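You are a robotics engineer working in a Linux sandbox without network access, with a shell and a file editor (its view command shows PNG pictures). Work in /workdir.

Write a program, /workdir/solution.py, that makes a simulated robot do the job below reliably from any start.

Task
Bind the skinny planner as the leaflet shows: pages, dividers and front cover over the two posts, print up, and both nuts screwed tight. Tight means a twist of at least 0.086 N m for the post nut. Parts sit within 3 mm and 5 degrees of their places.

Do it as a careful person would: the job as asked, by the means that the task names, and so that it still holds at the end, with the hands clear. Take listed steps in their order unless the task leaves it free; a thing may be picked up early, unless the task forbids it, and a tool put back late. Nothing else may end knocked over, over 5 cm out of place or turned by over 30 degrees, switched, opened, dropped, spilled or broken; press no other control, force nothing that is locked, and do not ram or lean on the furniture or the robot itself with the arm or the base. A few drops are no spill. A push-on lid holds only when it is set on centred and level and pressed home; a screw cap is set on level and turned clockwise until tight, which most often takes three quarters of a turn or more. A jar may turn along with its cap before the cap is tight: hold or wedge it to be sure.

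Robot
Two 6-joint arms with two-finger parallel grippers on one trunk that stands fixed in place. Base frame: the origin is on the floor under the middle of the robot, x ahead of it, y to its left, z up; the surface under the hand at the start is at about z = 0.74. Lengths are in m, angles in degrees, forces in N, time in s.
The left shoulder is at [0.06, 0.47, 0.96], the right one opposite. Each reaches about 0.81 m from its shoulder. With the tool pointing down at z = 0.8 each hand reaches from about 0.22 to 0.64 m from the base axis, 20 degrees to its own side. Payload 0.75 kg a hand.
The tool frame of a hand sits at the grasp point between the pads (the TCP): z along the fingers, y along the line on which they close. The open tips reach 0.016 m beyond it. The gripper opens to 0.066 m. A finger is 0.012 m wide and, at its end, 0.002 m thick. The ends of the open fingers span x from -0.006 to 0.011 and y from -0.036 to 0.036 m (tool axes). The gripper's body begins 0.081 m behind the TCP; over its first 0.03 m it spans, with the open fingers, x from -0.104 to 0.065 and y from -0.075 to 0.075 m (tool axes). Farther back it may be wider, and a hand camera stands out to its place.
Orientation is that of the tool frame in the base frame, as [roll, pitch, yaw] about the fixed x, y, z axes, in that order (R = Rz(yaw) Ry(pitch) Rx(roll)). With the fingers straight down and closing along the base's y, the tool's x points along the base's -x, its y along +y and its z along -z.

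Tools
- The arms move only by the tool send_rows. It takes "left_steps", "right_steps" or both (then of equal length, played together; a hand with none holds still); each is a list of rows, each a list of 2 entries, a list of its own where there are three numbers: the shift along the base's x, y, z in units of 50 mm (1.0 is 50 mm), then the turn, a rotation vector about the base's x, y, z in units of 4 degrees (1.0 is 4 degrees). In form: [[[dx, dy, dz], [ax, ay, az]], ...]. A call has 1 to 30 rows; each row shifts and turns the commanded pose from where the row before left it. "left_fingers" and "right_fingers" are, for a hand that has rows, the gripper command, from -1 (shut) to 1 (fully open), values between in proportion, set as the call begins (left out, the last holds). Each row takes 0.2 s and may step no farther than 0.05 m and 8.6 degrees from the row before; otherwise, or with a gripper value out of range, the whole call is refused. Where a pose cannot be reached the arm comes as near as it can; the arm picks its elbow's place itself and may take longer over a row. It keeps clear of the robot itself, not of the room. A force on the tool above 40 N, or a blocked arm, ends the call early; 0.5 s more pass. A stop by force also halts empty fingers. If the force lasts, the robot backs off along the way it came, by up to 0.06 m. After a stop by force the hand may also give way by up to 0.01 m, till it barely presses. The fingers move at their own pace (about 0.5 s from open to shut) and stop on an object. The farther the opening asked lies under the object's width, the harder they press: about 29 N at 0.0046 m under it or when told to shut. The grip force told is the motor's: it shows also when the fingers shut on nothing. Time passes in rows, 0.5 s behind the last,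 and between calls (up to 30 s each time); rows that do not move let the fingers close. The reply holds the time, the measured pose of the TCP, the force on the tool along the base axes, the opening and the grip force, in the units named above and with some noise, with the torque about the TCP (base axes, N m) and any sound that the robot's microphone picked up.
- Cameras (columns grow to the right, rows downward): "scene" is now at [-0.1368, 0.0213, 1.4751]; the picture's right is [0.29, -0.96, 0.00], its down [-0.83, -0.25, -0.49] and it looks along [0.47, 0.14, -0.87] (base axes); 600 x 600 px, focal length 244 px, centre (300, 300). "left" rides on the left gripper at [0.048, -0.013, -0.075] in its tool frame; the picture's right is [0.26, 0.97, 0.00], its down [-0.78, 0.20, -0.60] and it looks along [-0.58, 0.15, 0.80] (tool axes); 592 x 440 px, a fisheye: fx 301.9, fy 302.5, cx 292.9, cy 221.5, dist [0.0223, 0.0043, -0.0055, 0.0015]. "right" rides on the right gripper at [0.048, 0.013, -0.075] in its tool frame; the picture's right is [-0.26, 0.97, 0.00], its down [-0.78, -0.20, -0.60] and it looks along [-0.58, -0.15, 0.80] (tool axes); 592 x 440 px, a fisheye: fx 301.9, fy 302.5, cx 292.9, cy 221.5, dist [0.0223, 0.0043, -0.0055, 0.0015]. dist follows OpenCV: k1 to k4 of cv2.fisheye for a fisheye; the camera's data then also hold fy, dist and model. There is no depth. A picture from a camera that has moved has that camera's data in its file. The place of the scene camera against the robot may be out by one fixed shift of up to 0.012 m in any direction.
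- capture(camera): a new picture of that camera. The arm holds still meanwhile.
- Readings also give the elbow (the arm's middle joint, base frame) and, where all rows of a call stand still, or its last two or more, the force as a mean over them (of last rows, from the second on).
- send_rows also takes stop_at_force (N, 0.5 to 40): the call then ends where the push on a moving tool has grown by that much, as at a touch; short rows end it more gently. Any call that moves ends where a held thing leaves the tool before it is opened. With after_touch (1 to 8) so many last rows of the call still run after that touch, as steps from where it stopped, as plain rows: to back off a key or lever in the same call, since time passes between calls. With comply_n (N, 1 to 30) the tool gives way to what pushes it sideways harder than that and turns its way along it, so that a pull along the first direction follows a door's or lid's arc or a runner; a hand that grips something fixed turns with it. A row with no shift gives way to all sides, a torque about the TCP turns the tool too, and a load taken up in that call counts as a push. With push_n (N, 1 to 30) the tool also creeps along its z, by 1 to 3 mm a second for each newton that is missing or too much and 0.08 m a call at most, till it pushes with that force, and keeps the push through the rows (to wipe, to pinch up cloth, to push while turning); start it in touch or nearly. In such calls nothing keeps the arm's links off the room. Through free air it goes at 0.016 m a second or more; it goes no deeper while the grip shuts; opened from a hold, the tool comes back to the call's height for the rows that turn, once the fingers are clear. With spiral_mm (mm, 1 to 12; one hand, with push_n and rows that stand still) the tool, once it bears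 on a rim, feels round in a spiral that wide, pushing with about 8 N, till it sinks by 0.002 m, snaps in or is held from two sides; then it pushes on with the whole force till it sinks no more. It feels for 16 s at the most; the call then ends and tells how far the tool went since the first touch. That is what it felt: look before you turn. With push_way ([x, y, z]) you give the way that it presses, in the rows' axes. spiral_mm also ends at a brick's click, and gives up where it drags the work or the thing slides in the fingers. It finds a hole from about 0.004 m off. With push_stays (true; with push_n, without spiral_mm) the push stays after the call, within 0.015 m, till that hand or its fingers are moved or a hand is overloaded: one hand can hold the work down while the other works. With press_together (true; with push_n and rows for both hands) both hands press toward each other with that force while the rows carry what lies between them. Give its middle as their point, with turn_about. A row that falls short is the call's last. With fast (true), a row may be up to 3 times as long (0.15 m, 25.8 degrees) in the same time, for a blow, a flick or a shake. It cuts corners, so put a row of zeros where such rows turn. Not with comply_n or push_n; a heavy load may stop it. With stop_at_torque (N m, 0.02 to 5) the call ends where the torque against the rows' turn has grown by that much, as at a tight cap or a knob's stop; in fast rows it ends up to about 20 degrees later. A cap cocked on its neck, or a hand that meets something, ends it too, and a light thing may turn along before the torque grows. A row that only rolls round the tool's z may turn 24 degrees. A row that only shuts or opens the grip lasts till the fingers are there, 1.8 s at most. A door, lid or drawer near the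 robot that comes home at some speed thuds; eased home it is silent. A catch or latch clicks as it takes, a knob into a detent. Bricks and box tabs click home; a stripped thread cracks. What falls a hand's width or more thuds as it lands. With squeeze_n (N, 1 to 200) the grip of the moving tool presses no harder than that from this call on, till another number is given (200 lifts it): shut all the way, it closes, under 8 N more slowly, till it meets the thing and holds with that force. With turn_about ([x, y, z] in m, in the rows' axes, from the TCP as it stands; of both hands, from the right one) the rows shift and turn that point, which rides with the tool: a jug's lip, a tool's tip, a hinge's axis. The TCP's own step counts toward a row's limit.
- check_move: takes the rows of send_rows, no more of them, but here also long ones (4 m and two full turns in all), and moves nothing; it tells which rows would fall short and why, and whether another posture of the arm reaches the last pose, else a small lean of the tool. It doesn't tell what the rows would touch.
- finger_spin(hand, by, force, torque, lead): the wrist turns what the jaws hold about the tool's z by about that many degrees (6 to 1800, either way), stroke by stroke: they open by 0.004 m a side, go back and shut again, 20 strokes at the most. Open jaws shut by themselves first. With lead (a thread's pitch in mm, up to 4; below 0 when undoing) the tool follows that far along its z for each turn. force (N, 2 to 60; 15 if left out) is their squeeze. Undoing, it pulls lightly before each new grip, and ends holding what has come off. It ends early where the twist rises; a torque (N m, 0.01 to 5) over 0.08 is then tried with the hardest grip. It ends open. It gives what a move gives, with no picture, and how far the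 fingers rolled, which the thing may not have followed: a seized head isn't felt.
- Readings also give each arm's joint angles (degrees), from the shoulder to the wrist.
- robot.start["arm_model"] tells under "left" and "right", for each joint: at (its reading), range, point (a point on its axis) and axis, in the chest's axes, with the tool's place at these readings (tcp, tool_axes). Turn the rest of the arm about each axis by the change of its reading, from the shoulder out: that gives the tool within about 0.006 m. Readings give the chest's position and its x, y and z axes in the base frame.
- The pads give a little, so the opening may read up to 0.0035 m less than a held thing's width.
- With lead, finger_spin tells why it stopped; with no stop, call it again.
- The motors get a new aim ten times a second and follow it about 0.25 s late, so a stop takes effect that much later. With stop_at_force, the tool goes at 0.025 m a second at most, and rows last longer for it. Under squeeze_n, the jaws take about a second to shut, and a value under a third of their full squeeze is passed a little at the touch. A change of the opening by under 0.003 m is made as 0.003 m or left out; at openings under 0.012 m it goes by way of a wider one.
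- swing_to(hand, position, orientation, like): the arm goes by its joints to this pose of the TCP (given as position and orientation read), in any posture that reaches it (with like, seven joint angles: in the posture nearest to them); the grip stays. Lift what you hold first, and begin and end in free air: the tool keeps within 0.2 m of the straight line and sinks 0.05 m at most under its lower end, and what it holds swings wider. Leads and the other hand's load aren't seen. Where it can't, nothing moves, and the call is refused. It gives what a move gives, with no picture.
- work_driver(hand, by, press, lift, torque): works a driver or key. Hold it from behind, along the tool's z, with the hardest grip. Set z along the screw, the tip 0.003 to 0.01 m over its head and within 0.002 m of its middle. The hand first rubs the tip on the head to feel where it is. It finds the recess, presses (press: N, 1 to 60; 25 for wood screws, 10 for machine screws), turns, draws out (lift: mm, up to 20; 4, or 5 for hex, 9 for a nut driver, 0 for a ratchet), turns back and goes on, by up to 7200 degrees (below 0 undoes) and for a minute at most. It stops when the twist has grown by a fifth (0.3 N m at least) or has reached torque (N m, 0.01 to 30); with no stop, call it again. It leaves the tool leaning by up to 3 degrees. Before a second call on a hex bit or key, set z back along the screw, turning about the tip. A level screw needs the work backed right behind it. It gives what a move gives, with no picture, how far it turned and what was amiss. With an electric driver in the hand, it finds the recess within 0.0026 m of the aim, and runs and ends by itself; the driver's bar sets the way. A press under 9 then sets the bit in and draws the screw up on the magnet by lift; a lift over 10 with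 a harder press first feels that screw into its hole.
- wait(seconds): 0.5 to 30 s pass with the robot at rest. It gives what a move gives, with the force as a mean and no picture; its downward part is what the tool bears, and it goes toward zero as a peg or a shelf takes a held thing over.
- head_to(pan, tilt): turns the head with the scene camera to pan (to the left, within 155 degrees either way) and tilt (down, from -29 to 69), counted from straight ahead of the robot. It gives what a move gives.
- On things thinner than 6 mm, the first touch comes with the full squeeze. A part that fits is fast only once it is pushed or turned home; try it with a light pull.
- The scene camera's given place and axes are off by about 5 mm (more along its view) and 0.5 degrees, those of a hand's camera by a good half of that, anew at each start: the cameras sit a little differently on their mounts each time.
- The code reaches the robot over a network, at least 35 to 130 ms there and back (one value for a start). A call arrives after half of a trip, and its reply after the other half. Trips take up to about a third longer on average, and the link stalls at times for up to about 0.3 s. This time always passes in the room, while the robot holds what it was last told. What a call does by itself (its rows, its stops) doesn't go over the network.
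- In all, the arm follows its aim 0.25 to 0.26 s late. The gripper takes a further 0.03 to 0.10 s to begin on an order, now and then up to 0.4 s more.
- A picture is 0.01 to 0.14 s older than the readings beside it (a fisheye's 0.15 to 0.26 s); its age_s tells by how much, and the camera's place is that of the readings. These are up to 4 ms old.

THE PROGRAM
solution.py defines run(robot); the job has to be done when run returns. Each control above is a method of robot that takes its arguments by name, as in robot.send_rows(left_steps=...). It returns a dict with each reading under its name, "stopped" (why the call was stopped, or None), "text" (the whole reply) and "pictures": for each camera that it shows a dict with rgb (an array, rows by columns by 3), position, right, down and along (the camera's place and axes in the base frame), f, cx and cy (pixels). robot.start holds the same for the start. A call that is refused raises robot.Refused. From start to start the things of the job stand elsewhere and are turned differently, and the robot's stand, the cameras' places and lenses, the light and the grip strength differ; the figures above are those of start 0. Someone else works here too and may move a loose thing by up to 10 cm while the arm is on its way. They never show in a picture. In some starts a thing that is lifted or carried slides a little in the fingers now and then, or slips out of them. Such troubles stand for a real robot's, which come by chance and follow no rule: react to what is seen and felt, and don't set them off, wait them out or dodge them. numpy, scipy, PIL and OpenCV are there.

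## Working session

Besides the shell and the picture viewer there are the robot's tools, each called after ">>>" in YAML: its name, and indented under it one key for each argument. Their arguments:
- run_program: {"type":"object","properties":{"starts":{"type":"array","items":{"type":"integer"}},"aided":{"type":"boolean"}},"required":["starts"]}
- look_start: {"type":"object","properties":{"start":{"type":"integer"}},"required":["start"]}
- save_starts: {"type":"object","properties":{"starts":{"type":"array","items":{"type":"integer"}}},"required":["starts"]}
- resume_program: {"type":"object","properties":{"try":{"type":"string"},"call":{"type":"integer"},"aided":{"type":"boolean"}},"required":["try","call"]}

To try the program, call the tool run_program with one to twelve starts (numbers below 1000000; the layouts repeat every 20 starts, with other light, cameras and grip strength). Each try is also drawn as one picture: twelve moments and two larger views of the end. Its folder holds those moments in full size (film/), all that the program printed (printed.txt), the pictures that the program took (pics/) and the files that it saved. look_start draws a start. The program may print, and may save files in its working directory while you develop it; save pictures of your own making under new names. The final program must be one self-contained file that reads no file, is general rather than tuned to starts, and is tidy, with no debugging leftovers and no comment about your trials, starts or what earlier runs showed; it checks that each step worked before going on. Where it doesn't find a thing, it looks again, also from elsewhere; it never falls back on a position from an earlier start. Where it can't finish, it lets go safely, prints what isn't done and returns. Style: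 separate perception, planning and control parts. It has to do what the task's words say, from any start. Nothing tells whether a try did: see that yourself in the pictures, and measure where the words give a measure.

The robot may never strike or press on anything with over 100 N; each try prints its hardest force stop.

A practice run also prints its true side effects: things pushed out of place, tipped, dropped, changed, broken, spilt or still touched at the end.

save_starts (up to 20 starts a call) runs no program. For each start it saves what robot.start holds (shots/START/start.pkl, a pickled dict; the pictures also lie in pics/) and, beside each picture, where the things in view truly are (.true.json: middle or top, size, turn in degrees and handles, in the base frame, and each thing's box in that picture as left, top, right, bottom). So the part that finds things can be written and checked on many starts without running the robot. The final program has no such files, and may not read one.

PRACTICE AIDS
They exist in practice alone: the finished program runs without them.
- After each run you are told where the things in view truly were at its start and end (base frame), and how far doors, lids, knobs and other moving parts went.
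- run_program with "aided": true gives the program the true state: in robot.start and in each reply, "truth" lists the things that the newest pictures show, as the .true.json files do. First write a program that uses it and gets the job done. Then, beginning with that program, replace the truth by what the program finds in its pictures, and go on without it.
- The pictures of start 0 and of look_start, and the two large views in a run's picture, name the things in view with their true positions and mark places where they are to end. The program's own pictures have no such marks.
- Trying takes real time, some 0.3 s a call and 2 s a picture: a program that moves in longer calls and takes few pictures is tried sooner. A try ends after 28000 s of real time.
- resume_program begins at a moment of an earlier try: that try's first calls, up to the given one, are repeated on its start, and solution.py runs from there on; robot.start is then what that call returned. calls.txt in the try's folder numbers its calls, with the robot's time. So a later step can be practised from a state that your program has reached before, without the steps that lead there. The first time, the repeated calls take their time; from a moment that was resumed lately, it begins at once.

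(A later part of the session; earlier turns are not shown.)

```bash
cd /workdir && cat src/a_head.py src/b_edges.py src/c_fit.py
```

```text
"""Binds the skinny planner: six sheets over the two posts of the back cover, then two nuts.

Lengths are in metres and angles in radians unless a name or comment says otherwise.
A pose is a 4 x 4 matrix. A sheet's frame lies in the middle of its printed face, with x
towards its heading, y towards its holes and z out of the print.
"""
from dataclasses import dataclass, field
from functools import cached_property
from itertools import product

import cv2
import numpy as np
from scipy.optimize import linprog
from scipy.spatial.transform import Rotation

MM = 1e-3
DEG = np.pi / 180


# ======================================================================================
# Geometry
# ======================================================================================

def pose(rotation=np.eye(3), position=(0, 0, 0)):
    matrix = np.eye(4)
    matrix[:3, :3] = rotation
    matrix[:3, 3] = position
    return matrix


def turn(vector):
    return Rotation.from_rotvec(vector).as_matrix()


def shift(x=0.0, y=0.0, z=0.0):
    return pose(position=(x, y, z))


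def flat_pose(x, y, z, yaw):
    return pose(turn([0, 0, yaw]), (x, y, z))


def tipped(about_x=0.0, about_y=0.0):
    return pose(turn([about_x, about_y, 0]))


HALF_TURN = flat_pose(0, 0, 0, np.pi)


def at_height(matrix, z):
    return shift(z=z - matrix[2, 3]) @ matrix


def inverse(matrix):
    return pose(matrix[:3, :3].T, -matrix[:3, :3].T @ matrix[:3, 3])


def carry(matrix, points):
    return np.asarray(points) @ matrix[:3, :3].T + matrix[:3, 3]


def nudge(vector):
    """The pose for a small shift and turn, given as six numbers."""
    return pose(turn(vector[3:6]), vector[:3])


def as_vector(matrix):
    return np.r_[matrix[:3, 3], Rotation.from_matrix(matrix[:3, :3]).as_rotvec()]


def difference(to, start):
    """Shift and turn from one pose to another, in the axes that both are given in."""
    return as_vector(pose(to[:3, :3] @ start[:3, :3].T, to[:3, 3] - start[:3, 3]))


def nearest_rotation(matrix):
    u, _, vt = np.linalg.svd(matrix)
    return u @ vt


def yaw_of(matrix):
    return np.arctan2(matrix[1, 0], matrix[0, 0])


def tilt_of(matrix):
    return np.arccos(np.clip(matrix[2, 2], -1, 1))


def levelled(matrix, z=None):
    return flat_pose(matrix[0, 3], matrix[1, 3], matrix[2, 3] if z is None else z, yaw_of(matrix))


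def is_near(one, other, distance, angle=np.pi):
    step = difference(one, other)
    return np.linalg.norm(step[:3]) < distance and np.linalg.norm(step[3:]) <= angle


def apart(one, other):
    """The distance between two poses as seen from above."""
    return np.linalg.norm((one - other)[:2, 3])


def wrapped(angle):
    return (angle + np.pi) % (2 * np.pi) - np.pi


def unit(vectors):
    return vectors / np.maximum(np.linalg.norm(vectors, axis=-1, keepdims=True), 1e-12)


def jacobian(function, at, steps):
    value = function(at)
    columns = [(function(at + step) - value) / size for step, size in zip(np.diag(steps), steps)]
    return value, np.array(columns).T


# ======================================================================================
# The parts and the gripper
# ======================================================================================

# An edge is a row of numbers: a point on it, its direction, the way out of the area that it
# bounds, whether that area is the brighter (1) or the darker side (-1), and the wall under it.
POINT, ALONG, OUTWARD, POLARITY, WALL = slice(0, 3), slice(3, 6), slice(6, 9), 9, 10


def line_edges(start, end, outward, polarity=0, wall=0.0, trim=1.5, pitch=1.5):
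    """Edges along a line that is given in millimetres."""
    start, end = np.array(start, float), np.array(end, float)
    length = np.linalg.norm(end - start)
    along = (end - start) / length
    places = np.linspace(trim, length - trim, max(2, int((length - 2 * trim) / pitch) + 1))
    return np.array([[*(start + along * s) * MM, *along, *outward, polarity, wall] for s in places])


def outline_edges(corners, **options):
    """Edges round a flat polygon whose corners (millimetres) run counter-clockwise."""
    corners = np.c_[corners, np.zeros(len(corners))]
    return np.vstack([line_edges(a, b, np.cross(unit(b - a), [0, 0, 1]), **options)
                      for a, b in zip(corners, np.roll(corners, -1, 0))
                      if np.linalg.norm(b - a) > 4])


def circle_edges(x, y, radius, polarity=0, count=16, wall=0.0):
    """Edges round a flat circle that is given in millimetres."""
    return np.array([[(x + radius * np.cos(a)) * MM, (y + radius * np.sin(a)) * MM, 0,
                      -np.sin(a), np.cos(a), 0, np.cos(a), np.sin(a), 0, polarity, wall]
                     for a in (np.arange(count) + 0.5) * 2 * np.pi / count])


def box(x0, x1, y0, y1):
    return [(x0, y0), (x1, y0), (x1, y1), (x0, y1)]


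TABLE_Z, TRAY_FLOOR_Z, TRAY_RIM_Z, RAIL_Z, POST_TOP_Z = 0.740, 0.746, 0.750, 0.758, 0.775
POSTS = np.array([[-36.0, 18.4, 0], [36.0, 18.4, 0]]) * MM
HOLE_RADIUS = 3.2 * MM
SHEET = box(-58.5, 58.5, -28, 28)

BLACK, CREAM, WHITE = (22, 21, 23), (205, 188, 152), (215, 200, 178)
TRAY_COLOUR, TABLE_COLOUR = (64, 64, 63), (184, 164, 126)


@dataclass(eq=False)
class Part:
    """A part as seen from above: coloured patches to search for and edges to measure by."""
    name: str
    thickness: float
    patches: list
    edges: np.ndarray
    length: float = 117 * MM
    width: float = 56 * MM

    @property
    def colour(self):
        return self.patches[0][1]

    @cached_property
    def footprint(self):
        """A grid of points over the sheet and its tab."""
        outlines = [np.float32(patch) for patch, _ in self.patches]
        grid = [(x, y) for x in np.arange(-58.5, 70, 3) for y in np.linspace(-28, 28, 19)]
        inside = [p for p in grid if any(cv2.pointPolygonTest(o, p, False) >= 0 for o in outlines)]
        return np.c_[inside, np.zeros(len(inside))] * MM

    def underside(self, place):
        """The corners of the part's lower face."""
        corners = box(-self.length / 2, self.length / 2, -self.width / 2, self.width / 2)
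        return carry(place, np.c_[corners, [-self.thickness] * 4])


def rim_edges(thickness, polarity=0):
    return outline_edges(SHEET, polarity=polarity, wall=thickness, trim=4, pitch=2)


def hole_edges():
    return np.vstack([circle_edges(x, y, HOLE_RADIUS / MM, polarity=-1) for x, y, _ in POSTS / MM])


def page_block(name, colour):
    return Part(name, 5 * MM, [(SHEET, colour)], np.vstack([rim_edges(5 * MM), hole_edges()]))


def divider(name, colour, tab_y):
    tab = [(58.5, tab_y - 12), (69.5, tab_y - 10), (69.5, tab_y + 10), (58.5, tab_y + 12)]
    rim = rim_edges(3 * MM)
    rim = rim[(rim[:, 0] < 58 * MM) | (np.abs(rim[:, 1] - tab_y * MM) > 14 * MM)]
    dots = [circle_edges(-48.73 + 19.9 * (column + row % 2 / 2), 8.75 - 6.31 * row, 1.95, 1, 6)
            for row in range(6) for column in range(5 - row % 2)]
    return Part(name, 3 * MM, [(SHEET, colour), (tab, colour)], np.vstack([rim, hole_edges(), *dots]))


def printed_cover(name, patches, colour):
    edges = [rim_edges(3 * MM, polarity=-1)] + [outline_edges(p, polarity=1) for p in patches]
    return Part(name, 3 * MM, [(SHEET, BLACK)] + [(p, colour) for p in patches], np.vstack(edges))


STRIPES = [(-47.07, -38.3), (-30.05, -21.27), (-12.89, -5.58), (22.31, 30.05), (38.3, 47.07)]
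BACK_COVER = printed_cover("back cover", [box(-55.9, 55.9, -26.25, 12.25)], CREAM)
LEAFLET_ORDER = [
    page_block("note pages", (145, 168, 186)),
    divider("teal divider", (40, 140, 112), -13),
    page_block("week pages", WHITE),
    divider("orange divider", (215, 112, 34), 13),
    page_block("month pages", (212, 140, 146)),
    printed_cover("front cover", [box(*stripe, -26.25, 12.15) for stripe in STRIPES], WHITE),
]

NUT = Part("nut", 10 * MM, [], circle_edges(0, 0, 7.3, count=60, wall=10 * MM), 14.6 * MM, 14.6 * MM)
NUT_BORE = circle_edges(0, 0, 2.75, polarity=-1)
THREAD_PITCH, THREAD_TURNS = 0.7 * MM, 6

# A tray's frame is turned like the sheets in its slots. Its floor, rims and rails are boxes,
# given by their middle, length and width in millimetres and by the height of their top.
TRAY_EDGES = outline_edges(box(-136, 136, -126, 126), polarity=-1, trim=5, pitch=5)
TRAY_SLOTS = [shift(15 * MM, y * MM) for y in (-86, 0, 86)]
TRAY_BOXES = ([(0, 0, 280, 260, TRAY_FLOOR_Z)]
              + [(x, 0, 4, 260, TRAY_RIM_Z) for x in (-138, 138)]
              + [(0, y, 280, 4, TRAY_RIM_Z) for y in (-128, 128)]
              + [(x, 0, 9, 234, RAIL_Z) for x in (-25, 55)])


def post_edges(post, eye):
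    """The outline of a post's chamfered top as seen from `eye`, in a frame level with that top."""
    radius, top_radius, chamfer = 2.55, 1.6, 1.8
    away = (post - eye)[:2] / eye[2]
    bearing = np.arctan2(away[1], away[0])
    edges = []
    for angle in bearing + np.linspace(-80, 80, 13) * DEG:
        out = np.array([np.cos(angle), np.sin(angle), 0])
        shoulder_shows = radius - chamfer * (away @ out[:2]) > top_radius
        point = out * radius - [0, 0, chamfer] if shoulder_shows else out * top_radius
        edges.append([*(post + point * MM), -out[1], out[0], 0, *out, 0, 0])
    for angle in bearing + np.array([-90, 90]) * DEG:
        out = np.array([np.cos(angle), np.sin(angle), 0])
        edges += [[*(post + (out * radius - [0, 0, depth]) * MM), 0, 0, 1, *out, 0, 0]
                  for depth in np.linspace(chamfer, 7, 6)]
    return np.array(edges)


DOWN = pose(np.diag([-1.0, 1.0, -1.0]))
TIP_DEPTH = 16 * MM
FULL_OPENING = 66 * MM
HAND_BODY = np.c_[box(-104, 65, -75, 75), [-81] * 4] * MM
# The outline of a finger's end, in millimetres in the tool frame, from its pad outwards.
FINGER_INNER = [(-15.75, 3.87, -24), (-1.57, 0, 16), (7.6, 0, 16)]
FINGER_OUTER = [(8.2, 2.19, 16), (12.3, 10.54, -4)]


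def finger_corners(opening, side):
    return (np.array(FINGER_INNER + FINGER_OUTER) + [0, opening / MM / 2, 0]) * [1, side, 1]


def finger_ends(opening):
    """The corners of both fingers' ends, in the tool frame."""
    return np.vstack([finger_corners(opening, side)[1:4] for side in (1, -1)]) * MM


def finger_edges(opening):
    edges = []
    for side in (1, -1):
        up_inside, far, near, outside, up_outside = finger_corners(opening, side)
        edges += [line_edges(far, near, (0, -side, 0), -1, trim=1, pitch=0.7),
                  line_edges(far, up_inside, (-1, 0, 0), -1, trim=3),
                  line_edges(outside, up_outside, (1, 0, 0), -1, trim=2, pitch=1)]
    return np.vstack(edges)


# ======================================================================================
# Perception
# ======================================================================================

class Picture:
    """An image with its lens and the camera's pose."""

    def __init__(self, data):
        self.image = cv2.GaussianBlur(np.asarray(data["rgb"], np.float32), (0, 0), 0.5)
        self.focal = np.array([data["f"], data.get("fy", data["f"])])
        self.centre = np.array([data["cx"], data["cy"]])
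        self.fisheye = np.array(data["dist"]) if data.get("model") == "fisheye" else None
        axes = np.array([data["right"], data["down"], data["along"]]).T
        self.pose = pose(nearest_rotation(axes), data["position"])
        self.free = np.ones(self.image.shape[:2], np.uint8)

    def project(self, points):
        """The pixels of points that are given in the camera's own frame."""
        if self.fisheye is None:
            return points[..., :2] / np.maximum(points[..., 2:], 1e-6) * self.focal + self.centre
        radius = np.maximum(np.hypot(points[..., 0], points[..., 1]), 1e-12)
        angle = np.arctan2(radius, points[..., 2])
        bent = angle * np.polyval(np.r_[self.fisheye[::-1], 1], angle ** 2)
        return points[..., :2] * (bent / radius)[..., None] * self.focal + self.centre

    def sample(self, pixels, method=cv2.INTER_CUBIC):
        pixels = np.clip(pixels, -50, 2000).astype(np.float32)
        return cv2.remap(self.image, pixels[..., 0], pixels[..., 1], method)

    def shows(self, pixels):
        """Which of these pixels lie in the picture and aren't hidden by the hand."""
        column, row = np.moveaxis(np.round(np.clip(pixels, -50, 2000)).astype(int), -1, 0)
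        rows, columns = self.free.shape
        inside = (column > 2) & (row > 2) & (column < columns - 3) & (row < rows - 3)
        return inside & (self.free[row.clip(0, rows - 1), column.clip(0, columns - 1)] > 0)

    def pixels_of(self, points):
        return self.project(carry(inverse(self.pose), points))

    def hide(self, polygon):
        polygons = [np.round(polygon).astype(np.int32)]
        cv2.fillPoly(self.free, polygons, 0)
        cv2.polylines(self.free, polygons, True, 0, 7)


@dataclass
class Fit:
    """Where a set of edges lies, and which share of them the picture bears out."""
    place: np.ndarray
    in_camera: np.ndarray
    support: float
    information: np.ndarray


def edge_points(edges, in_camera):
    """The edges' points as the camera sees them: a wall that faces it ends at its foot."""
    points = edges[:, POINT].copy()
    eye = inverse(in_camera)[:3, 3]
    points[:, 2] -= edges[:, WALL] * (((eye - points) * edges[:, OUTWARD]).sum(1) > 0)
    return points


def seek_edges(picture, points, edges, in_camera, reach):
    """Looks across each edge, within `reach` pixels, for the nearest clear step in colour."""
    def direction(vectors):
        return unit(picture.project(carry(in_camera, points + 0.1 * MM * vectors)) - pixels)

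    pixels = picture.project(carry(in_camera, points))
    along = direction(edges[:, ALONG])
    across = along[:, ::-1] * [1, -1]
    across *= np.sign((direction(edges[:, OUTWARD]) * across).sum(1))[:, None]
    offsets = np.arange(-reach - 1.5, reach + 1.51, 0.25)
    line = pixels[:, None] + across[:, None] * offsets[None, :, None]
    profile = sum(picture.sample(line + side * along[:, None]) for side in (-0.8, 0, 0.8)) / 3
    fall = profile[:, :-8] - profile[:, 8:]
    offsets = offsets[4:-4]
    polarity = np.sign(fall.sum(2))
    strength = np.linalg.norm(fall, axis=2) * (polarity * edges[:, POLARITY, None] >= 0)
    rows = np.arange(len(edges))
    best = (strength * np.exp(-0.5 * (offsets / (0.8 * reach)) ** 2)).argmax(1)
    for _ in range(4):
        best = best.clip(2, len(offsets) - 3)
        best += np.stack([strength[rows, best + k] for k in (-1, 0, 1)]).argmax(0) - 1
    best = best.clip(2, len(offsets) - 3)
    before, peak, after = (strength[rows, best + k] for k in (-2, 0, 2))
    fraction = np.clip(0.5 * (before - after) / np.minimum(before - 2 * peak + after, -1e-6), -1, 1)
    found = pixels + across * (offsets[best] + 0.5 * fraction)[:, None]
    visible = picture.shows(pixels)
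    clear = visible & (peak > 10) & (peak >= before) & (peak >= after)
    return found, across, polarity[rows, best], clear, visible


def fit_edges(picture, edges, place, spread, reaches):
    """Moves `place` (by about `spread` at most) till the edges lie on those in the picture.

    A seventh unknown is how far bright areas bloom into dark ones.
    """
    guess = inverse(picture.pose) @ place
    prior = np.diag(np.r_[spread, 0.3] ** -2.0)
    state = np.zeros(7)
    for reach in reaches:
        in_camera = guess @ nudge(state)
        points = edge_points(edges, in_camera)
        found, across, polarity, clear, visible = seek_edges(picture, points, edges, in_camera, reach)
        if clear.sum() < 8:
            return Fit(place, guess, 0.0, np.zeros((6, 6)))

        def misses(x):
            pixels = picture.project(carry(guess @ nudge(x), points[clear]))
            return ((pixels - found[clear]) * across[clear]).sum(1) + x[6] * polarity[clear]

        miss, slope = jacobian(misses, state, [1e-5] * 3 + [1e-4] * 3 + [1e-3])
        step = np.zeros(7)
        for scale in reach / np.array([1, 2, 3, 5, 6]):
            weight = 0.25 / scale ** 2 / (1 + ((miss + slope @ step) / scale) ** 2) ** 2
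            normal = (slope.T * weight) @ slope
            step = -np.linalg.solve(normal + prior, (slope.T * weight) @ miss + prior @ state)
        state = state + step
    support = (np.abs(miss + slope @ step) < 0.7).sum() / max(visible.sum(), len(edges) / 2)
    return Fit(place @ nudge(state), guess @ nudge(state), support, normal[:6, :6])


def best_fit(picture, edges, places, spread, reaches):
    fits = [fit_edges(picture, edges, place, spread, reaches) for place in places]
    return max(fits, key=lambda fit: fit.support)
```

```bash
cd /workdir && cat src/d_find.py src/e_sight.py src/f_model.py
```

```text
def hide_fingers(picture, mount, opening):
    """Marks the two wedges of a hand camera's picture that its fingers fill."""
    for side in (1, -1):
        wedge = picture.project(carry(inverse(mount), finger_corners(opening, side) * MM))
        wedge[0] += 900 * unit(wedge[0] - wedge[1])
        wedge[-1] += 900 * unit(wedge[-1] - wedge[-2])
        picture.hide(wedge)


def hide_part(picture, part, place):
    """Marks what a part in the hand covers."""
    corners = part.underside(place)
    corners = np.vstack([corners, corners + part.thickness * place[:3, 2]])
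    shares = np.linspace(0, 1, 8)[:, None, None]
    points = (corners + shares * (np.roll(corners, 1, 0) - corners)).reshape(-1, 3)
    picture.hide(cv2.convexHull(picture.pixels_of(points).astype(np.float32))[:, 0])


def fit_mount(picture, tool, opening):
    """The camera's pose in the tool frame, from where the fingers' ends appear; or None."""
    offsets = [np.zeros(3), *(2.2 * MM * np.vstack([np.eye(3), -np.eye(3)]))]
    fit = best_fit(picture, finger_edges(opening), [tool @ shift(*offset) for offset in offsets],
                   [2 * MM] * 3 + [1e-4] * 3, (9, 6, 4, 2))
    return inverse(fit.in_camera) if fit.support > 0.8 else None


def contrast_features(image):
    """Brightness and two hues as logarithms, so that exposure and colour cast only add to them."""
    red, green, blue = np.moveaxis(np.log(np.maximum(np.asarray(image, np.float32), 0) + 25), -1, 0)
    return np.stack([(red + green + blue) / 3, 2 * (red - green), 2 * (blue - green)], -1)


def top_view(picture, z, area, pitch):
    """The picture laid on a level plane; rows run along the base's x, columns along its y."""
    x0, x1, y0, y1 = area
    x, y = np.meshgrid(np.arange(x0, x1, pitch), np.arange(y0, y1, pitch), indexing="ij")
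    pixels = picture.pixels_of(np.stack([x, y, np.full_like(x, z)], -1))
    return picture.sample(pixels, cv2.INTER_LINEAR), picture.shows(pixels)


def drawn(part, yaw, pitch, ground, margin=10 * MM):
    """The part on a plain ground as a top view would show it, and the area that counts."""
    fine = 3
    reach = max(np.linalg.norm(patch, axis=1).max() for patch, _ in part.patches) * MM + margin
    half = int(reach / pitch) + 1
    size = (2 * half + 1) * fine
    image = np.full((size, size, 3), ground, np.float32)
    area = np.zeros((size, size), np.float32)
    for patch, colour in part.patches:
        corners = np.array(patch) * MM @ turn([0, 0, yaw])[:2, :2].T / pitch * fine + (size - 1) / 2
        polygon = [np.round(corners[:, ::-1]).astype(np.int32)]
        cv2.fillPoly(image, polygon, colour)
        cv2.fillPoly(area, polygon, 1)
        cv2.polylines(area, polygon, True, 1, int(2 * margin / pitch * fine))
    image, area = (cv2.resize(a, None, fx=1 / fine, fy=1 / fine, interpolation=cv2.INTER_AREA)
                   for a in (image, area))
    return contrast_features(cv2.GaussianBlur(image, (0, 0), 0.8)), area


def peaks(scores, area, pitch, spacing, count):
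    """The highest points of a top view's scores, as (row, column, x, y), best first."""
    scores = scores.astype(np.float32)
    for _ in range(count):
        row, column = np.unravel_index(scores.argmax(), scores.shape)
        yield row, column, area[0] + row * pitch, area[2] + column * pitch
        cv2.circle(scores, (int(column), int(row)), int(spacing / pitch), -9, -1)


def under(values, kernel):
    return cv2.filter2D(values, -1, kernel, borderType=cv2.BORDER_CONSTANT)


def search(picture, part, z, area, pitch, yaws, count):
    """The likeliest level poses of a part at about height z, best first."""
    image, shown = top_view(picture, z, area, pitch)
    shown = shown.astype(np.float32)
    view = contrast_features(cv2.GaussianBlur(image, (0, 0), 0.6)) * shown[..., None]
    energy = (view ** 2).sum(2)
    best, best_yaw = np.full(shown.shape, -1.0), np.zeros(shown.shape)
    for yaw in yaws:
        drawings = [drawn(part, yaw, pitch, ground) for ground in (TRAY_COLOUR, TABLE_COLOUR)]
        weight = drawings[0][1]
        seen = under(shown, weight) + 1e-3
        means = np.stack([under(view[..., k], weight) / seen for k in range(3)], -1)
        spread = np.maximum(under(energy, weight) - seen * (means ** 2).sum(2), 0)
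        for drawing, _ in drawings:
            drawing = drawing - np.average(drawing.reshape(-1, 3), 0, weight.ravel())
            kernel = drawing * weight[..., None]
            overlap = sum(under(view[..., k], kernel[..., k]) - means[..., k] * under(shown, kernel[..., k])
                          for k in range(3))
            own = (kernel * drawing).sum()
            likeness = overlap / np.sqrt(own * (spread + 0.1 * own))
            best_yaw[likeness > best] = yaw
            best = np.maximum(best, likeness)
    return [flat_pose(x, y, z, best_yaw[row, column])
            for row, column, x, y in peaks(best, area, pitch, part.width / 2, count)]
WORK_AREA = (0.12, 0.62, -0.45, 0.85)
FARTHEST_X = 0.56
SHEET_SPREAD = [5 * MM] * 3 + [2 * DEG] * 3
SHEET_REACHES = (12, 8, 5, 3, 2, 2)
SURE, PLAUSIBLE = 0.8, 0.55


def area_round(place, reach):
    x, y = place[:2, 3]
    return x - reach, x + reach, y - reach, y + reach


def seen_at_height(picture, place, z):
    """The pose slid along its line of sight to the height z."""
    sight = (place - picture.pose)[:3, 3]
    return shift(*sight * (z - place[2, 3]) / sight[2]) @ place


def white_balance(picture):
    """The gains for red, green and blue that give the table its own hue in a view from afar."""
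    image, shown = top_view(picture, TABLE_Z, WORK_AREA, 5 * MM)
    colours, table = image[shown], np.array(TABLE_COLOUR, float)
    for width in (0.5, 0.3, 0.15, 0.1, 0.1):
        distances = np.linalg.norm((contrast_features(colours) - contrast_features(table)) * [0.4, 1, 1], axis=1)
        table = np.average(colours, 0, np.exp(-0.5 * (distances / width) ** 2) + 1e-9)
    gains = TABLE_COLOUR / table
    return np.clip(gains / gains.mean(), 0.75, 1.3)


def has_colour(picture, part, place):
    """Whether both long margins of a plain sheet are nearer its colour than any other sheet's."""
    if part.colour == BLACK:
        return True
    palette = contrast_features([sheet.colour for sheet in LEAFLET_ORDER])
    for y in (-22 * MM, 22 * MM):
        pixels = picture.pixels_of(carry(place, [[(x, y, 0) for x in np.linspace(-50, 50, 21) * MM]]))
        colours = picture.sample(pixels)[picture.shows(pixels)]
        if len(colours) > 3:
            distances = np.linalg.norm((palette - contrast_features(np.median(colours, 0))) * [0.3, 1, 1], axis=1)
            if LEAFLET_ORDER[distances.argmin()] is not part:
                return False
    return True


def both_ends(*places):
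    return [place @ end for place in places for end in (np.eye(4), HALF_TURN)]


def sheet_candidates(picture, part, z, area, pitch, count):
    """Likely level poses of a sheet, best first; each may be turned end for end."""
    yaws = np.arange(0, 360 if part.colour == BLACK else 180, 10) * DEG
    places = search(picture, part, z, area, pitch, yaws, count)
    return [place for place in places if has_colour(picture, part, place)]


def fit_leaning(picture, part, place, reaches):
    """Fits a sheet that looks as if it lay about there, but may lean and lie higher or lower."""
    leans = [tipped(x * DEG, y * DEG) for x, y in product((-24, 0, 24), (-12, 0, 12))]
    starts = [seen_at_height(picture, end, z) @ lean
              for end, lean, z in product(both_ends(place), leans, (0.746, 0.758, 0.770, 0.782))]
    for survivors in (8, 1):
        fits = [fit_edges(picture, part.edges, start, [6 * MM] * 3 + [8 * DEG] * 3, reaches) for start in starts]
        fits = sorted(fits, key=lambda fit: -fit.support)[:survivors]
        starts = [fit.place @ shift(x * MM) for fit in fits for x in (-8, 0, 8)]
    return fits[0]


def spot_sheets(picture, part, z, area, enough, may_lean=False):
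    """Where a picture taken from afar shows the sheet, likeliest first."""
    spread, reaches = [8 * MM, 8 * MM, 5 * MM, 1 * DEG, 1 * DEG, 5 * DEG], (5, 3, 2, 2)
    candidates = sheet_candidates(picture, part, z, area, 3 * MM, 4)
    fits = [best_fit(picture, part.edges, both_ends(place), spread, reaches) for place in candidates]
    if may_lean and all(fit.support < SURE for fit in fits):
        fits += [fit_leaning(picture, part, place, reaches) for place in candidates[:2]]
    places = []
    for fit in sorted(fits, key=lambda fit: -fit.support):
        place = levelled(seen_at_height(picture, fit.place, z))
        if fit.support > enough and place[0, 3] < FARTHEST_X and all(apart(place, p) > 20 * MM for p in places):
            places.append(place)
    return places


def sight_sheet(picture, part, guess):
    """Measures a sheet that lies near the guess in a close picture, level or leaning; or None."""
    def measured(place):
        return best_fit(picture, part.edges, both_ends(place), SHEET_SPREAD, SHEET_REACHES)

    def attempts():
        yield measured(guess)
        candidates = sheet_candidates(picture, part, guess[2, 3], area_round(guess, 0.17), 2.5 * MM, 3)
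        yield from map(measured, candidates)
        yield from (fit_leaning(picture, part, place, SHEET_REACHES) for place in candidates[:2])

    fits = []
    for fit in attempts():
        if fit.support > PLAUSIBLE and has_colour(picture, part, fit.place):
            fits.append(fit)
            if fit.support > SURE:
                break
    return measured(max(fits, key=lambda fit: fit.support).place) if fits else None


def sight_level_sheet(picture, part, guess):
    """Measures a sheet that is known to lie level and at the height of the guess; or None."""
    spread = [5 * MM, 5 * MM, 0.7 * MM, 0.4 * DEG, 0.4 * DEG, 3 * DEG]
    fit = fit_edges(picture, part.edges, guess, spread, SHEET_REACHES)
    return fit if fit.support > PLAUSIBLE else None


def sight_held(picture, part, guess):
    """Measures a part in the fingers, where it may have slid since it was at the guess; or None."""
    if part is NUT:
        slides = [shift(z=z * MM) for z in (-2, -4, -6)]
        spread, reaches, enough = [1 * MM, 1 * MM, 0.5 * MM, 1e-3, 1e-3, 1e-4], (6, 4, 3, 2, 2), 0.3
    else:
        slides = [shift(x * MM, 0, z * MM) @ tipped(0, lean * DEG)
                  for x in (-7, 0, 7) for z in (0, -6) for lean in (-7, 0, 7)]
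        spread, reaches, enough = [3 * MM] * 3 + [3 * DEG] * 3, SHEET_REACHES, PLAUSIBLE
    fit = fit_edges(picture, part.edges, guess, spread, reaches)
    if fit.support < SURE:
        slid = best_fit(picture, part.edges, [guess @ slide for slide in slides], spread, reaches)
        fit = slid if slid.support > fit.support + 0.05 else fit
    return fit if fit.support > enough else None


def sight_posts(picture, top, posts):
    """Measures posts that stand in the holes of the top sheet; the fit is level with their ends."""
    eye = carry(inverse(top), picture.pose[:3, 3])
    edges = np.vstack([post_edges(post, eye) for post in posts])
    starts = [top @ shift(x * MM, y * MM) for x, y in ((0, 0), (0.6, 0), (-0.6, 0), (0, 0.6), (0, -0.6))]
    spread = [1 * MM, 1 * MM, 0.05 * MM, 1e-4, 1e-4, 1 * DEG if len(posts) > 1 else 1e-4]
    return best_fit(picture, edges, starts, spread, (3, 2, 2))


def nut_candidates(picture, z, area, pitch, count, sides):
    """Level poses of spots that are yellower than what lies round them, best first.

    Of twelve sides, the given number with the least contrast count.
    """
    image, shown = top_view(picture, z, area, pitch)
    image = np.maximum(image, 0) + 10
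    brass = np.log(image[..., 0] / image[..., 2])
    x, y = np.meshgrid(*[np.arange(-int(15 * MM / pitch), int(15 * MM / pitch) + 1) * pitch / MM] * 2)
    radius, sector = np.hypot(x, y), np.floor(np.arctan2(y, x) / (30 * DEG)) % 12
    contrasts = []
    for k in range(12):
        ring, outside = ((sector == k) & (low < radius) & (radius < high) for low, high in ((2.5, 6.5), (10, 15)))
        contrasts.append(under(brass, (ring / ring.sum() - outside / outside.sum()).astype(np.float32)))
    scores = np.sort(contrasts, 0)[:sides].mean(0) * cv2.erode(shown.astype(np.uint8), (radius < 5).astype(np.uint8))
    return [flat_pose(x, y, z, 0) for row, column, x, y in peaks(scores, area, pitch, 15 * MM, count)
            if scores[row, column] > 0.25]


def spot_nuts(picture, z, area):
    """Where a picture taken from afar shows nuts, likeliest first."""
    return [place for place in nut_candidates(picture, z, area, 1.2 * MM, 6, 2) if place[0, 3] < FARTHEST_X]


def sight_nuts(picture, guess, reach):
    """Measures the upright nuts within `reach` of the guess in a close picture, nearest first."""
    edges, z = np.vstack([NUT.edges, NUT_BORE]), guess[2, 3]
    fits = [best_fit(picture, edges, [seen_at_height(picture, place, z + rise * MM) for rise in (0, -7, 7)],
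                     [3 * MM] * 3 + [1e-3, 1e-3, 1e-4], (6, 4, 3, 2, 2))
            for place in nut_candidates(picture, z, area_round(guess, reach + 15 * MM), 0.6 * MM, 5, 6)]
    places = [flat_pose(*fit.place[:3, 3], yaw_of(guess)) for fit in fits if fit.support > PLAUSIBLE]
    return sorted(places, key=lambda place: apart(place, guess))


def spot_tray(picture, guesses):
    """The pose of a tray that lies near one of the guesses; or None."""
    spread = [5 * MM, 5 * MM, 1 * MM, 0.3 * DEG, 0.3 * DEG, 3 * DEG]
    fit = best_fit(picture, TRAY_EDGES, [at_height(guess, TRAY_RIM_Z) for guess in guesses], spread, (8, 5, 3, 2))
    return levelled(fit.place, TRAY_RIM_Z) if fit.support > PLAUSIBLE else None
# ======================================================================================
# Planning: the arm's geometry
# ======================================================================================

class Chain:
    """An arm's six joints as the robot reads them, in the base frame."""

    def __init__(self, model, chest):
        self.real = real = [k for k, (low, high) in enumerate(model["range"]) if high > low]
        self.rest = np.radians(model["at"])[real]
        self.limits = np.radians(model["range"])[real]
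        self.axes = unit(np.array(model["axis"])[real]) @ chest[:3, :3].T
        self.points = carry(chest, np.array(model["point"])[real])
        self.tool = chest @ pose(nearest_rotation(np.array(model["tool_axes"]).T), model["tcp"])
        shoulder, elbow, wrist = self.points[[1, 2, 4]]
        self.shoulder = shift(*shoulder)
        self.span = np.linalg.norm(elbow - shoulder) + np.linalg.norm(wrist - elbow)
        self.wrist = carry(inverse(self.tool), wrist)

    def forward(self, angles):
        """The tool's pose, and how it shifts and turns with each joint."""
        link, axes, points = np.eye(4), [], []
        for axis, point, rotation in zip(self.axes, self.points, turn(self.axes * (angles - self.rest)[:, None])):
            axes.append(link[:3, :3] @ axis)
            points.append(carry(link, point))
            link = link @ pose(rotation, point - rotation @ point)
        tool = link @ self.tool
        return tool, np.hstack([np.cross(axes, tool[:3, 3] - points), axes]).T


def solve_angles(forward, goal, near):
    """Joint angles close to `near` that bring the tool to the goal, and whether they do."""
    angles = np.array(near, float)
    for _ in range(30):
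        tool, slope = forward(angles)
        miss = difference(goal, tool)
        if np.abs(miss).max() < 1e-6:
            break
        step = np.linalg.solve(slope.T @ slope + 1e-6 * np.eye(6), slope.T @ miss)
        angles += step * min(1, 0.3 / np.abs(step).max())
    return angles, np.abs(miss).max() < 1e-4


@dataclass
class Landmark:
    """A level thing that stood still while it was seen, once or more, as (angles, fit)."""
    place: np.ndarray
    height: float
    sightings: list = field(default_factory=list)


class ArmModel:
    """Where a hand and its camera truly are, learnt from the landmarks that the camera sees.

    The unknowns are each joint's offset, how far it sags under its lever, and the camera's mount.
    """
    SPREAD = np.r_[np.array([0.3, 1.5, 1.5, 3, 3, 5]) * DEG, [1.5 * DEG] * 6, [1 * MM] * 3, [0.25 * DEG] * 3]
    POSTURE = np.array([32, 92, 0, 55]) * DEG
    SIGHTING_SPREAD = np.array([0.2 * MM, 0.2 * MM, 0.3 * MM, 0.3 * DEG, 0.2 * DEG, 0.1 * DEG])
    HEIGHT_SPREAD = 0.5 * MM

    def __init__(self, chain, mount):
        self.chain = chain
        self.mount = mount
        self.errors = np.zeros(len(self.SPREAD))
        self.landmarks = []

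    def levers(self, angles):
        return self.chain.forward(angles)[1][2]

    def forward(self, angles):
        return self.chain.forward(angles + self.errors[:6] + self.errors[6:12] * self.levers(angles))

    def tool(self, angles):
        return self.forward(angles)[0]

    def camera_in_tool(self):
        return self.mount @ nudge(self.errors[12:])

    def camera(self, angles):
        return self.tool(angles) @ self.camera_in_tool()

    def reach(self, goal):
        """The elbow-up joint angles for a true pose of the tool, or None."""
        chain = self.chain
        if np.linalg.norm(carry(goal, chain.wrist) - chain.shoulder[:3, 3]) > chain.span:
            return None
        bearings = [np.arctan2(*(place - chain.shoulder)[1::-1, 3]) for place in (goal, chain.tool)]
        seed = np.r_[chain.rest[0] + chain.axes[0, 2] * wrapped(bearings[0] - bearings[1]), self.POSTURE, 0]
        tool, slope = self.forward(seed)
        seed[5] = slope[5, 5] * wrapped(yaw_of(goal) - yaw_of(tool))
        angles, reached = solve_angles(self.forward, goal, seed)
        angles = wrapped(angles)
        return angles if reached and self.leeway(angles) > 0 else None

    def leeway(self, angles):
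        """How far the tightest joint is from its stop, a straight elbow or a straight wrist."""
        low, high = self.chain.limits.T
        return min((angles - low).min(), (high - angles).min(), (angles[2] - 16 * DEG) / 2, angles[4] - 4 * DEG)

    def learn(self, landmark, angles, fit):
        """Adds a sighting, then adjusts the arm's errors and the landmarks' places together."""
        if not landmark.sightings:
            self.landmarks.append(landmark)
        landmark.sightings.append((angles, fit))
        for _ in range(3):
            self.adjust()

    def forget(self, landmark):
        self.landmarks = [other for other in self.landmarks if other is not landmark]
        self.errors[:] = 0
        for _ in range(5):
            self.adjust()

    def worst_miss(self, landmark):
        misses = [self.sighting_miss(landmark.place, *sighting)[0] for sighting in landmark.sightings]
        return np.linalg.norm(np.array(misses)[:, :3], axis=1).max()

    def adjust(self):
        count = len(self.errors)
        size = count + 4 * len(self.landmarks)
        normal, pull = np.zeros((size, size)), np.zeros(size)
        normal[:count, :count] = np.diag(self.SPREAD ** -2.0)
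        pull[:count] = -self.errors / self.SPREAD ** 2
        for first, landmark in zip(range(count, size, 4), self.landmarks):
            normal[first + 2, first + 2] += self.HEIGHT_SPREAD ** -2
            pull[first + 2] += (landmark.height - landmark.place[2, 3]) / self.HEIGHT_SPREAD ** 2
            unknowns = np.r_[:count, first:first + 4]
            for angles, fit in landmark.sightings:
                miss, slope = self.sighting_miss(landmark.place, angles, fit)
                weight = np.linalg.inv(np.linalg.inv(fit.information + np.eye(6))
                                       + np.diag(self.SIGHTING_SPREAD ** 2))
                weight /= 1 + (miss @ weight @ miss) / 30 * (len(self.landmarks) > 1)
                normal[np.ix_(unknowns, unknowns)] += slope.T @ weight @ slope
                pull[unknowns] -= slope.T @ weight @ miss
        step = np.linalg.solve(normal, pull)
        self.errors += step[:count]
        for change, landmark in zip(step[count:].reshape(-1, 4), self.landmarks):
            landmark.place = flat_pose(*(np.r_[landmark.place[:3, 3], yaw_of(landmark.place)] + change))

    def sighting_miss(self, place, angles, fit):
        """How far a landmark lies from where it was seen, and how that changes with each unknown."""
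        tool, joints = self.forward(angles)
        camera = tool @ self.camera_in_tool()
        back = place[:3, :3].T

        def felt_at_landmark(motions, centre):
            shifts = motions[:3] + np.cross(motions[3:].T, place[:3, 3] - centre).T
            return np.vstack([back @ shifts, back @ motions[3:]])

        joints = felt_at_landmark(joints, tool[:3, 3])
        mount = felt_at_landmark(np.kron(np.eye(2), camera[:3, :3]), camera[:3, 3])
        own = felt_at_landmark(np.eye(6)[:, [0, 1, 2, 5]], place[:3, 3])
        slope = np.hstack([-joints, -joints * self.levers(angles), -mount, own])
        return as_vector(inverse(camera @ fit.in_camera) @ place), slope


def straight_path(model, start, end, pace):
    """Joint angles that take the tool along a straight line, by at most `pace` or 7 degrees a step."""
    ends = [model.tool(angles)[:3, 3] for angles in (start, end)]
    count = int(max(np.linalg.norm(ends[1] - ends[0]) / pace, np.abs(end - start).max() / (7 * DEG))) + 1
    while True:
        path = []
        for share in np.arange(1, count + 1) / count:
            between = start + share * (end - start)
            goal = pose(model.tool(between)[:3, :3], ends[0] + share * (ends[1] - ends[0]))
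            angles, reached = solve_angles(model.forward, goal, between)
            path.append(angles if reached and model.leeway(angles) > 0 else between)
        tools = [model.tool(angles) for angles in [start, *path]]
        if count > 90 or all(np.linalg.norm(difference(b, a)[3:]) < 6.5 * DEG for a, b in zip(tools, tools[1:])):
            return path
        count += 1 + count // 5
```

```bash
cd /workdir && cat src/g_plan.py src/h_arm.py
```

```text
# ======================================================================================
# Planning: what lies where, and the ways to move it
# ======================================================================================

class Bench:
    """What is known to be on the table. The planner goes by the place of its top sheet."""

    def __init__(self):
        self.places = {part: [] for part in [BACK_COVER, *LEAFLET_ORDER, NUT]}
        self.trays = []
        self.bound = [BACK_COVER]

    @property
    def top(self):
        return self.bound[-1]

    @property
    def planner(self):
        return self.places[self.top][0]

    @property
    def stack_z(self):
        return TABLE_Z + sum(part.thickness for part in self.bound)

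    def usual_height(self, part):
        if part is self.top:
            return self.stack_z
        return (TRAY_FLOOR_Z if part is NUT else RAIL_Z) + part.thickness

    def bind(self, part, place):
        self.places[self.top] = []
        self.bound.append(part)
        self.places[part] = [levelled(place, self.stack_z)]

    def posts(self):
        return [at_height(top @ shift(*post), POST_TOP_Z) for top in self.places[self.top] for post in POSTS]

    def is_on_sheet(self, place):
        return any((np.abs(carry(inverse(sheet), place[:3, 3])[:2]) < [72 * MM, 32 * MM]).all()
                   for part, sheets in self.places.items() if part is not NUT for sheet in sheets)

    def solids(self):
        """Everything on the table as boxes: the pose of the top face, its length and its width."""
        for tray, (x, y, length, width, z) in product(self.trays, TRAY_BOXES):
            yield at_height(tray @ shift(x * MM, y * MM), z), length * MM, width * MM
        for part, places in self.places.items():
            for place in places:
                yield place, part.length, part.width
        for post in self.posts():
            yield post, 2 * HOLE_RADIUS, 2 * HOLE_RADIUS

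    def ground(self, points, margin=0.0):
        """The height of the highest thing within `margin` of each point."""
        heights = np.full(len(points), TABLE_Z)
        for face, length, width in self.solids():
            tops = face[2, 3] - (points[:, :2] - face[:2, 3]) @ face[:2, 2] / face[2, 2]
            local = (np.c_[points[:, :2], tops] - face[:3, 3]) @ face[:3, :2]
            inside = (np.abs(local) < np.array([length, width]) / 2 + margin).all(1)
            heights[inside] = np.maximum(heights, tops)[inside]
        return heights

    def headroom(self, tool, part):
        """How far the fingertips stay above the ground while they close on a part or leave it."""
        openings = np.linspace(part.width, opening_for(part), 3)
        tips = carry(tool, np.vstack([finger_ends(opening) for opening in openings]))
        return (tips[:, 2] - self.ground(tips, 3 * MM)).min()

    def landing(self, part, place):
        """A level pose on the highest thing under the part."""
        points = NUT.underside(place) if part is NUT else carry(place, part.footprint)
        return levelled(place, self.ground(points).max() + part.thickness)

    def resting_pose(self, part, place):
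        """How the part would lie if it were put down there; None where it wouldn't lie still and clear."""
        place = levelled(place)
        points = NUT.underside(place) if part is NUT else carry(place, part.footprint)
        for others, clearance in ((self.places[NUT], 25 * MM), (self.places[self.top], 80 * MM)):
            if any(np.linalg.norm(points[:, :2] - other[:2, 3], axis=1).min() < clearance for other in others):
                return None
        heights = self.ground(points)
        if part is NUT:
            is_flat = self.ground(points, 8 * MM).max() - heights.min() < 1 * MM
            return at_height(place, heights.max() + NUT.thickness) if is_flat else None
        terms = np.c_[np.ones(len(points)), part.footprint[:, :2]]
        planes = np.array([linprog([1, x * MM, y * MM], -terms, -heights, bounds=(None, None)).x
                           for x, y in ((8, 0), (-8, 8), (-8, -8))])
        z, slope_x, slope_y = planes.mean(0)
        if np.ptp(terms @ planes.T, axis=1).max() > 1.5 * MM or np.hypot(slope_x, slope_y) > 0.22:
            return None
        return at_height(place, z) @ tipped(slope_y, -slope_x) @ shift(z=part.thickness)

    def relay_spots(self, part):
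        """Places at the trays' near corners where a part can wait for its next grip."""
        if part is NUT:
            spots = [shift(x * MM, y * MM) for x, y in product((-80, -110), (-185, -100, -70, 70, 100, 185))]
        else:
            along = [shift(-72 * MM, y * MM) for y in (-86, -74, 74, 86)]
            across = [flat_pose(-90 * MM, y * MM, 0, np.pi / 2) for y in (-114, -100, 100, 114)]
            spots = [spot @ end for spot, end in product(TRAY_SLOTS + along + across, (np.eye(4), HALF_TURN))]
        spots = [self.resting_pose(part, tray @ spot) for tray, spot in product(self.trays, spots)]
        return [spot for spot in spots if spot is not None]


TRAVEL_Z = 0.812
NEAREST_FINGER_X = 0.212
LEANS = np.arange(-30, 31, 7.5) * DEG
RELAY_COST = 2.5


def lifted(tool):
    """The pose above, at which the hand and its load pass over everything."""
    return at_height(tool, max(tool[2, 3], TRAVEL_Z + 40 * MM * np.sin(tilt_of(tool @ DOWN))))


def opening_for(part):
    return min(part.width + 20 * MM, FULL_OPENING)


def full_depth(part):
    """How far the fingertips should reach below a part's top."""
    return (8 if part in (NUT, LEAFLET_ORDER[-1]) else 10) * MM


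def grip_at(part, hold, depth):
    """The tool's pose in the part's frame."""
    middle = part.thickness / 2
    return shift(z=-middle) @ hold @ shift(z=TIP_DEPTH + middle - depth) @ DOWN


def free_depth(bench, part, place, hold):
    """The depth of grip that the ground round the part leaves room for."""
    headroom = bench.headroom(place @ grip_at(part, hold, full_depth(part)), part)
    return full_depth(part) + min(0, headroom - 0.5 * MM)


def holds(part, leans):
    """The ways to hold a part, each with its cost: upright and by the middle is best."""
    slides, ends = ([0], [np.eye(4)]) if part is NUT else ((0, -20, 20), (np.eye(4), HALF_TURN))
    return [(abs(lean) / (10 * DEG) + abs(slide) / 10, shift(slide * MM) @ end @ tipped(0, lean))
            for lean, slide, end in product(leans, slides, ends)]


def stances(part, place):
    """The poses that a part at this place may be taken to have: a nut is round."""
    if part is not NUT:
        return [place]
    return [flat_pose(*place[:3, 3], yaw) for yaw in np.arange(0, 360, 30) * DEG]


def strain(model, tool):
    """How awkward a low pose of the tool and the pose above it are; infinite if they won't do."""
    too_near = carry(tool, finger_ends(FULL_OPENING))[:, 0].min() < NEAREST_FINGER_X
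    leans_out = carry(tool, HAND_BODY)[:, 0].max() > tool[0, 3] + 135 * MM
    low = None if too_near or leans_out else model.reach(tool)
    high = None if low is None else model.reach(lifted(tool))
    if high is None or abs(high[5] - low[5]) > np.pi:
        return np.inf
    leeway = min(model.leeway(low), model.leeway(high)) / DEG
    return max(0, 10 / leeway - 1) + 0.1 * abs(low[5]) if leeway > 2 else np.inf


@dataclass
class Leg:
    """One arm's way of taking a part from one place to another."""
    cost: float
    arm: object
    hold: np.ndarray
    start: np.ndarray
    end: np.ndarray
    is_last: bool = False


def plan_legs(bench, arm, part, place, ends, leans, enough):
    """The cheapest few ways for an arm to take the part from its place to one of the ends."""
    legs = []
    for cost, hold in sorted(holds(part, leans), key=lambda option: option[0]):
        if len(legs) >= enough and cost > legs[enough - 1].cost:
            break
        grip = grip_at(part, hold, full_depth(part))
        starts = [(strain(arm.model, start @ grip), start) for start in stances(part, place)]
        starts = [(effort, start) for effort, start in starts if effort < np.inf]
        if not starts:
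            continue
        end_effort, end = min(((strain(arm.model, end @ grip), end) for end in ends), key=lambda pair: pair[0])
        for effort, start in starts if end_effort < np.inf else []:
            depth = free_depth(bench, part, start, hold)
            if depth > 1 * MM:
                shallowness = (full_depth(part) - depth) / (2 * MM)
                legs.append(Leg(cost + effort + end_effort + shallowness, arm, hold, start, end))
        legs.sort(key=lambda leg: leg.cost)
    return legs[:enough]


def plan_route(bench, builder, arms, part, place, goal):
    """Yields first legs of the part's way to its goal, best first: straight there or by a relay."""
    def last_legs(start, enough):
        return plan_legs(bench, builder, part, start, [goal], [0] if part is NUT else LEANS, enough)

    legs = last_legs(place, 4)
    for leg in legs:
        leg.is_last = True
    yield from (leg for leg in legs if leg.cost < RELAY_COST)
    legs = [leg for leg in legs if leg.cost >= RELAY_COST]
    for spot in bench.relay_spots(part):
        for onward, arm in product(last_legs(spot, 1), arms):
            for leg in plan_legs(bench, arm, part, place, stances(part, spot), LEANS, 3 if part is NUT else 1):
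                leg.cost += RELAY_COST + onward.cost
                legs.append(leg)
    yield from sorted(legs, key=lambda leg: leg.cost)


def nut_goal(model, post):
    """The nut's pose on top of a post, turned so that the wrist has a whole stroke before it."""
    for yaw in (0, np.pi):
        place = flat_pose(*post[:2, 3], POST_TOP_Z + NUT.thickness, yaw)
        angles = model.reach(place @ DOWN)
        if angles is not None:
            return place @ flat_pose(0, 0, 0, 133 * DEG - angles[5])
    return place
# ======================================================================================
# Control: one arm
# ======================================================================================

class Setback(Exception):
    """A step didn't work out as planned."""


class Arm:
    """Moves one hand to true poses and takes pictures with its camera.

    A joint trails its aim by its friction, so each aim leads the wanted angle by that much.
    """
    FRICTION = np.array([0.3, 0.8, 0.55, 0.3, 0.35, 0.45]) * DEG
    RUN_UP = np.array([1.5, 1.5, 1.5, 1.5, -1.5, 1.5]) * DEG
    STIFFNESS = np.array([200.0, 200, 200, 40, 40, 40])
    SHOULDER, WRIST = np.eye(6)[[1, 5]]

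    def __init__(self, robot, hand):
        self.robot, self.hand = robot, hand
        start = robot.start
        chest = pose(nearest_rotation(np.array(start["chest axes"]).T), start["chest position"])
        self.chain = Chain(start["arm_model"][hand], chest)
        self.read(start)
        self.aim = solve_angles(self.chain.forward, pose(DOWN[:3, :3], start[hand + "_position"]), self.angles)[0]
        self.grip(FULL_OPENING)
        self.bias = self.aim - self.angles
        self.told_mount = inverse(self.chain.forward(self.angles)[0]) @ self.capture().pose
        self.model = ArmModel(self.chain, self.told_mount)
        self.mounts = []

    @property
    def tool(self):
        return self.model.tool(self.angles)

    def read(self, reply):
        reading = pose(Rotation.from_euler("xyz", reply[self.hand + "_orientation"], degrees=True).as_matrix(),
                       reply[self.hand + "_position"])
        joints = np.radians(reply[self.hand + "_joint angles"])[self.chain.real]
        self.angles = solve_angles(self.chain.forward, reading, joints)[0]
        self.opening = reply[self.hand + "_grip_width"]
        self.reply = reply

    def holds(self, part):
        return abs(self.opening - part.width + 1 * MM) < 3 * MM

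    def capture(self):
        return Picture(self.robot.capture(camera=self.hand)["pictures"][self.hand])

    def look(self, learn_mount=False):
        """A picture taken at rest, with the camera's true pose and the fingers masked."""
        for _ in range(4):
            picture = self.capture()
            reading = picture.pose @ inverse(self.told_mount)
            at_rest = is_near(reading, self.chain.forward(self.angles)[0], 0.35 * MM)
            self.angles = solve_angles(self.chain.forward, reading, self.angles)[0]
            if at_rest:
                break
        mount = fit_mount(picture, reading, self.opening) if learn_mount else None
        if mount is not None:
            self.mounts.append(mount[:3, 3])
            self.model.mount = pose(self.told_mount[:3, :3], np.median(self.mounts, 0))
        picture.pose = self.model.camera(self.angles)
        hide_fingers(picture, self.model.camera_in_tool(), self.opening)
        return picture

    def rows(self, aims):
        poses = [self.chain.forward(aim)[0] for aim in [self.aim, *aims]]
        steps = [difference(to, start) for start, to in zip(poses, poses[1:])]
        rows = [[(step[:3] / (50 * MM)).tolist(), (step[3:] / (4 * DEG)).tolist()] for step in steps]
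        return {self.hand + "_steps": rows}

    def send(self, aims, **options):
        """Plays the joint aims, one to a row; tells whether they ran to their end."""
        for first in range(0, len(aims), 30):
            batch = aims[first:first + 30]
            self.read(self.robot.send_rows(**self.rows(batch), **options))
            self.aim = batch[-1]
            if self.reply["stopped"] or "commanded pose is now" in self.reply["text"]:
                self.aim, self.bias = self.angles.copy(), np.zeros(6)
                return False
        return True

    def follow(self, path, rest=0, trust=1.0):
        """Takes the joints along a path. `trust` is how far the aim is then corrected by the readings."""
        lead = np.clip(self.aim - self.bias - self.angles, -self.FRICTION, self.FRICTION)
        aims = []
        for start, to in zip([self.angles, *path], path):
            lead = np.clip(lead + 4 * (to - start), -self.FRICTION, self.FRICTION)
            aims.append(to + lead + self.bias)
        if not self.send(aims + aims[-1:] * rest):
            raise Setback(f"the {self.hand} arm fell short ({self.reply['stopped'] or 'out of reach'})")
        self.bias = self.bias + trust * (path[-1] - self.angles)

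    def angles_for(self, goal):
        angles = self.model.reach(goal)
        if angles is None:
            raise Setback(f"the {self.hand} arm can't reach {np.round(goal[:3, 3], 3)}")
        return angles

    def move(self, *goals, pace=30 * MM, rest=0, trust=1.0):
        """Goes in straight lines through the goals, by at most `pace` a row."""
        path = [self.angles]
        for goal in goals:
            path += straight_path(self.model, path[-1], self.angles_for(goal), pace)
        self.follow(path[1:], rest, trust)

    def accepts(self, *goals):
        """Whether the robot would let the hand go through the goals."""
        path = [self.angles]
        for goal in goals:
            line = straight_path(self.model, path[-1], self.angles_for(goal), 50 * MM)
            path += line[::-(len(line) // (30 // len(goals)) + 1)][::-1]
        reply = self.robot.check_move(**self.rows([angles + self.bias for angles in path[1:]]))
        return "every row is in reach" in reply["text"]

    def rise(self, rest=0):
        """Goes straight up to the height for travelling."""
        if lifted(self.tool)[2, 3] > self.tool[2, 3] + 8 * MM:
            above = solve_angles(self.model.forward, lifted(self.tool), self.angles)[0]
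            self.follow(straight_path(self.model, self.angles, above, 10 * MM), rest)

    def travel(self, tool):
        """Goes to the pose above the given one and comes to rest there."""
        self.rise()
        self.move(lifted(tool), rest=3)

    def run_up(self, angles, trust):
        """Comes to the angles from above with all joints moving, which lands them most alike."""
        shares = (1, 1, 0.5, 0.25, 0.12, 0.05, 0)
        self.follow([angles - share * self.RUN_UP for share in shares], 3, trust)

    def settle(self, angles, is_there):
        for trust in [0.6] + [0.4] * 11:
            self.run_up(angles, trust)
            if is_there():
                return

    def set_on(self, goal, points):
        """Brings points of the load (in the tool frame) to where the goal has them, and 5 mm deeper.

        The last stretch is made by the shoulder alone, so that no other joint can slip.
        """
        angles = self.angles_for(goal)
        upward = self.SHOULDER / self.model.forward(angles)[1][2, 1]

        def height():
            return (self.tool - goal)[2, 3]

        def is_there():
            arrival = self.model.tool(self.angles - height() * upward)
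            misses = np.linalg.norm((carry(arrival, points) - carry(goal, points))[:, :2], axis=1)
            return misses.max() < 0.5 * MM and height() > 0.7 * MM

        self.move(shift(z=20 * MM) @ goal)
        self.run_up(angles + 7 * MM * upward, 1.0)
        self.settle(angles + 3 * MM * upward, is_there)
        way = (height() + 5 * MM) * upward
        self.follow([self.angles - share * way for share in np.linspace(0.2, 1, 5)], 2, 0.0)

    def pressing(self, force):
        """What to add to the aim so that the soft joints press the tool down with a force."""
        return -force * self.chain.forward(self.angles)[1][2] / self.STIFFNESS

    def fingers(self, opening):
        return {self.hand + "_fingers": float(np.clip(2 * opening / FULL_OPENING - 1, -1, 1))}

    def grip(self, opening, **options):
        self.send([self.aim] * 3, **self.fingers(opening), **options)
```

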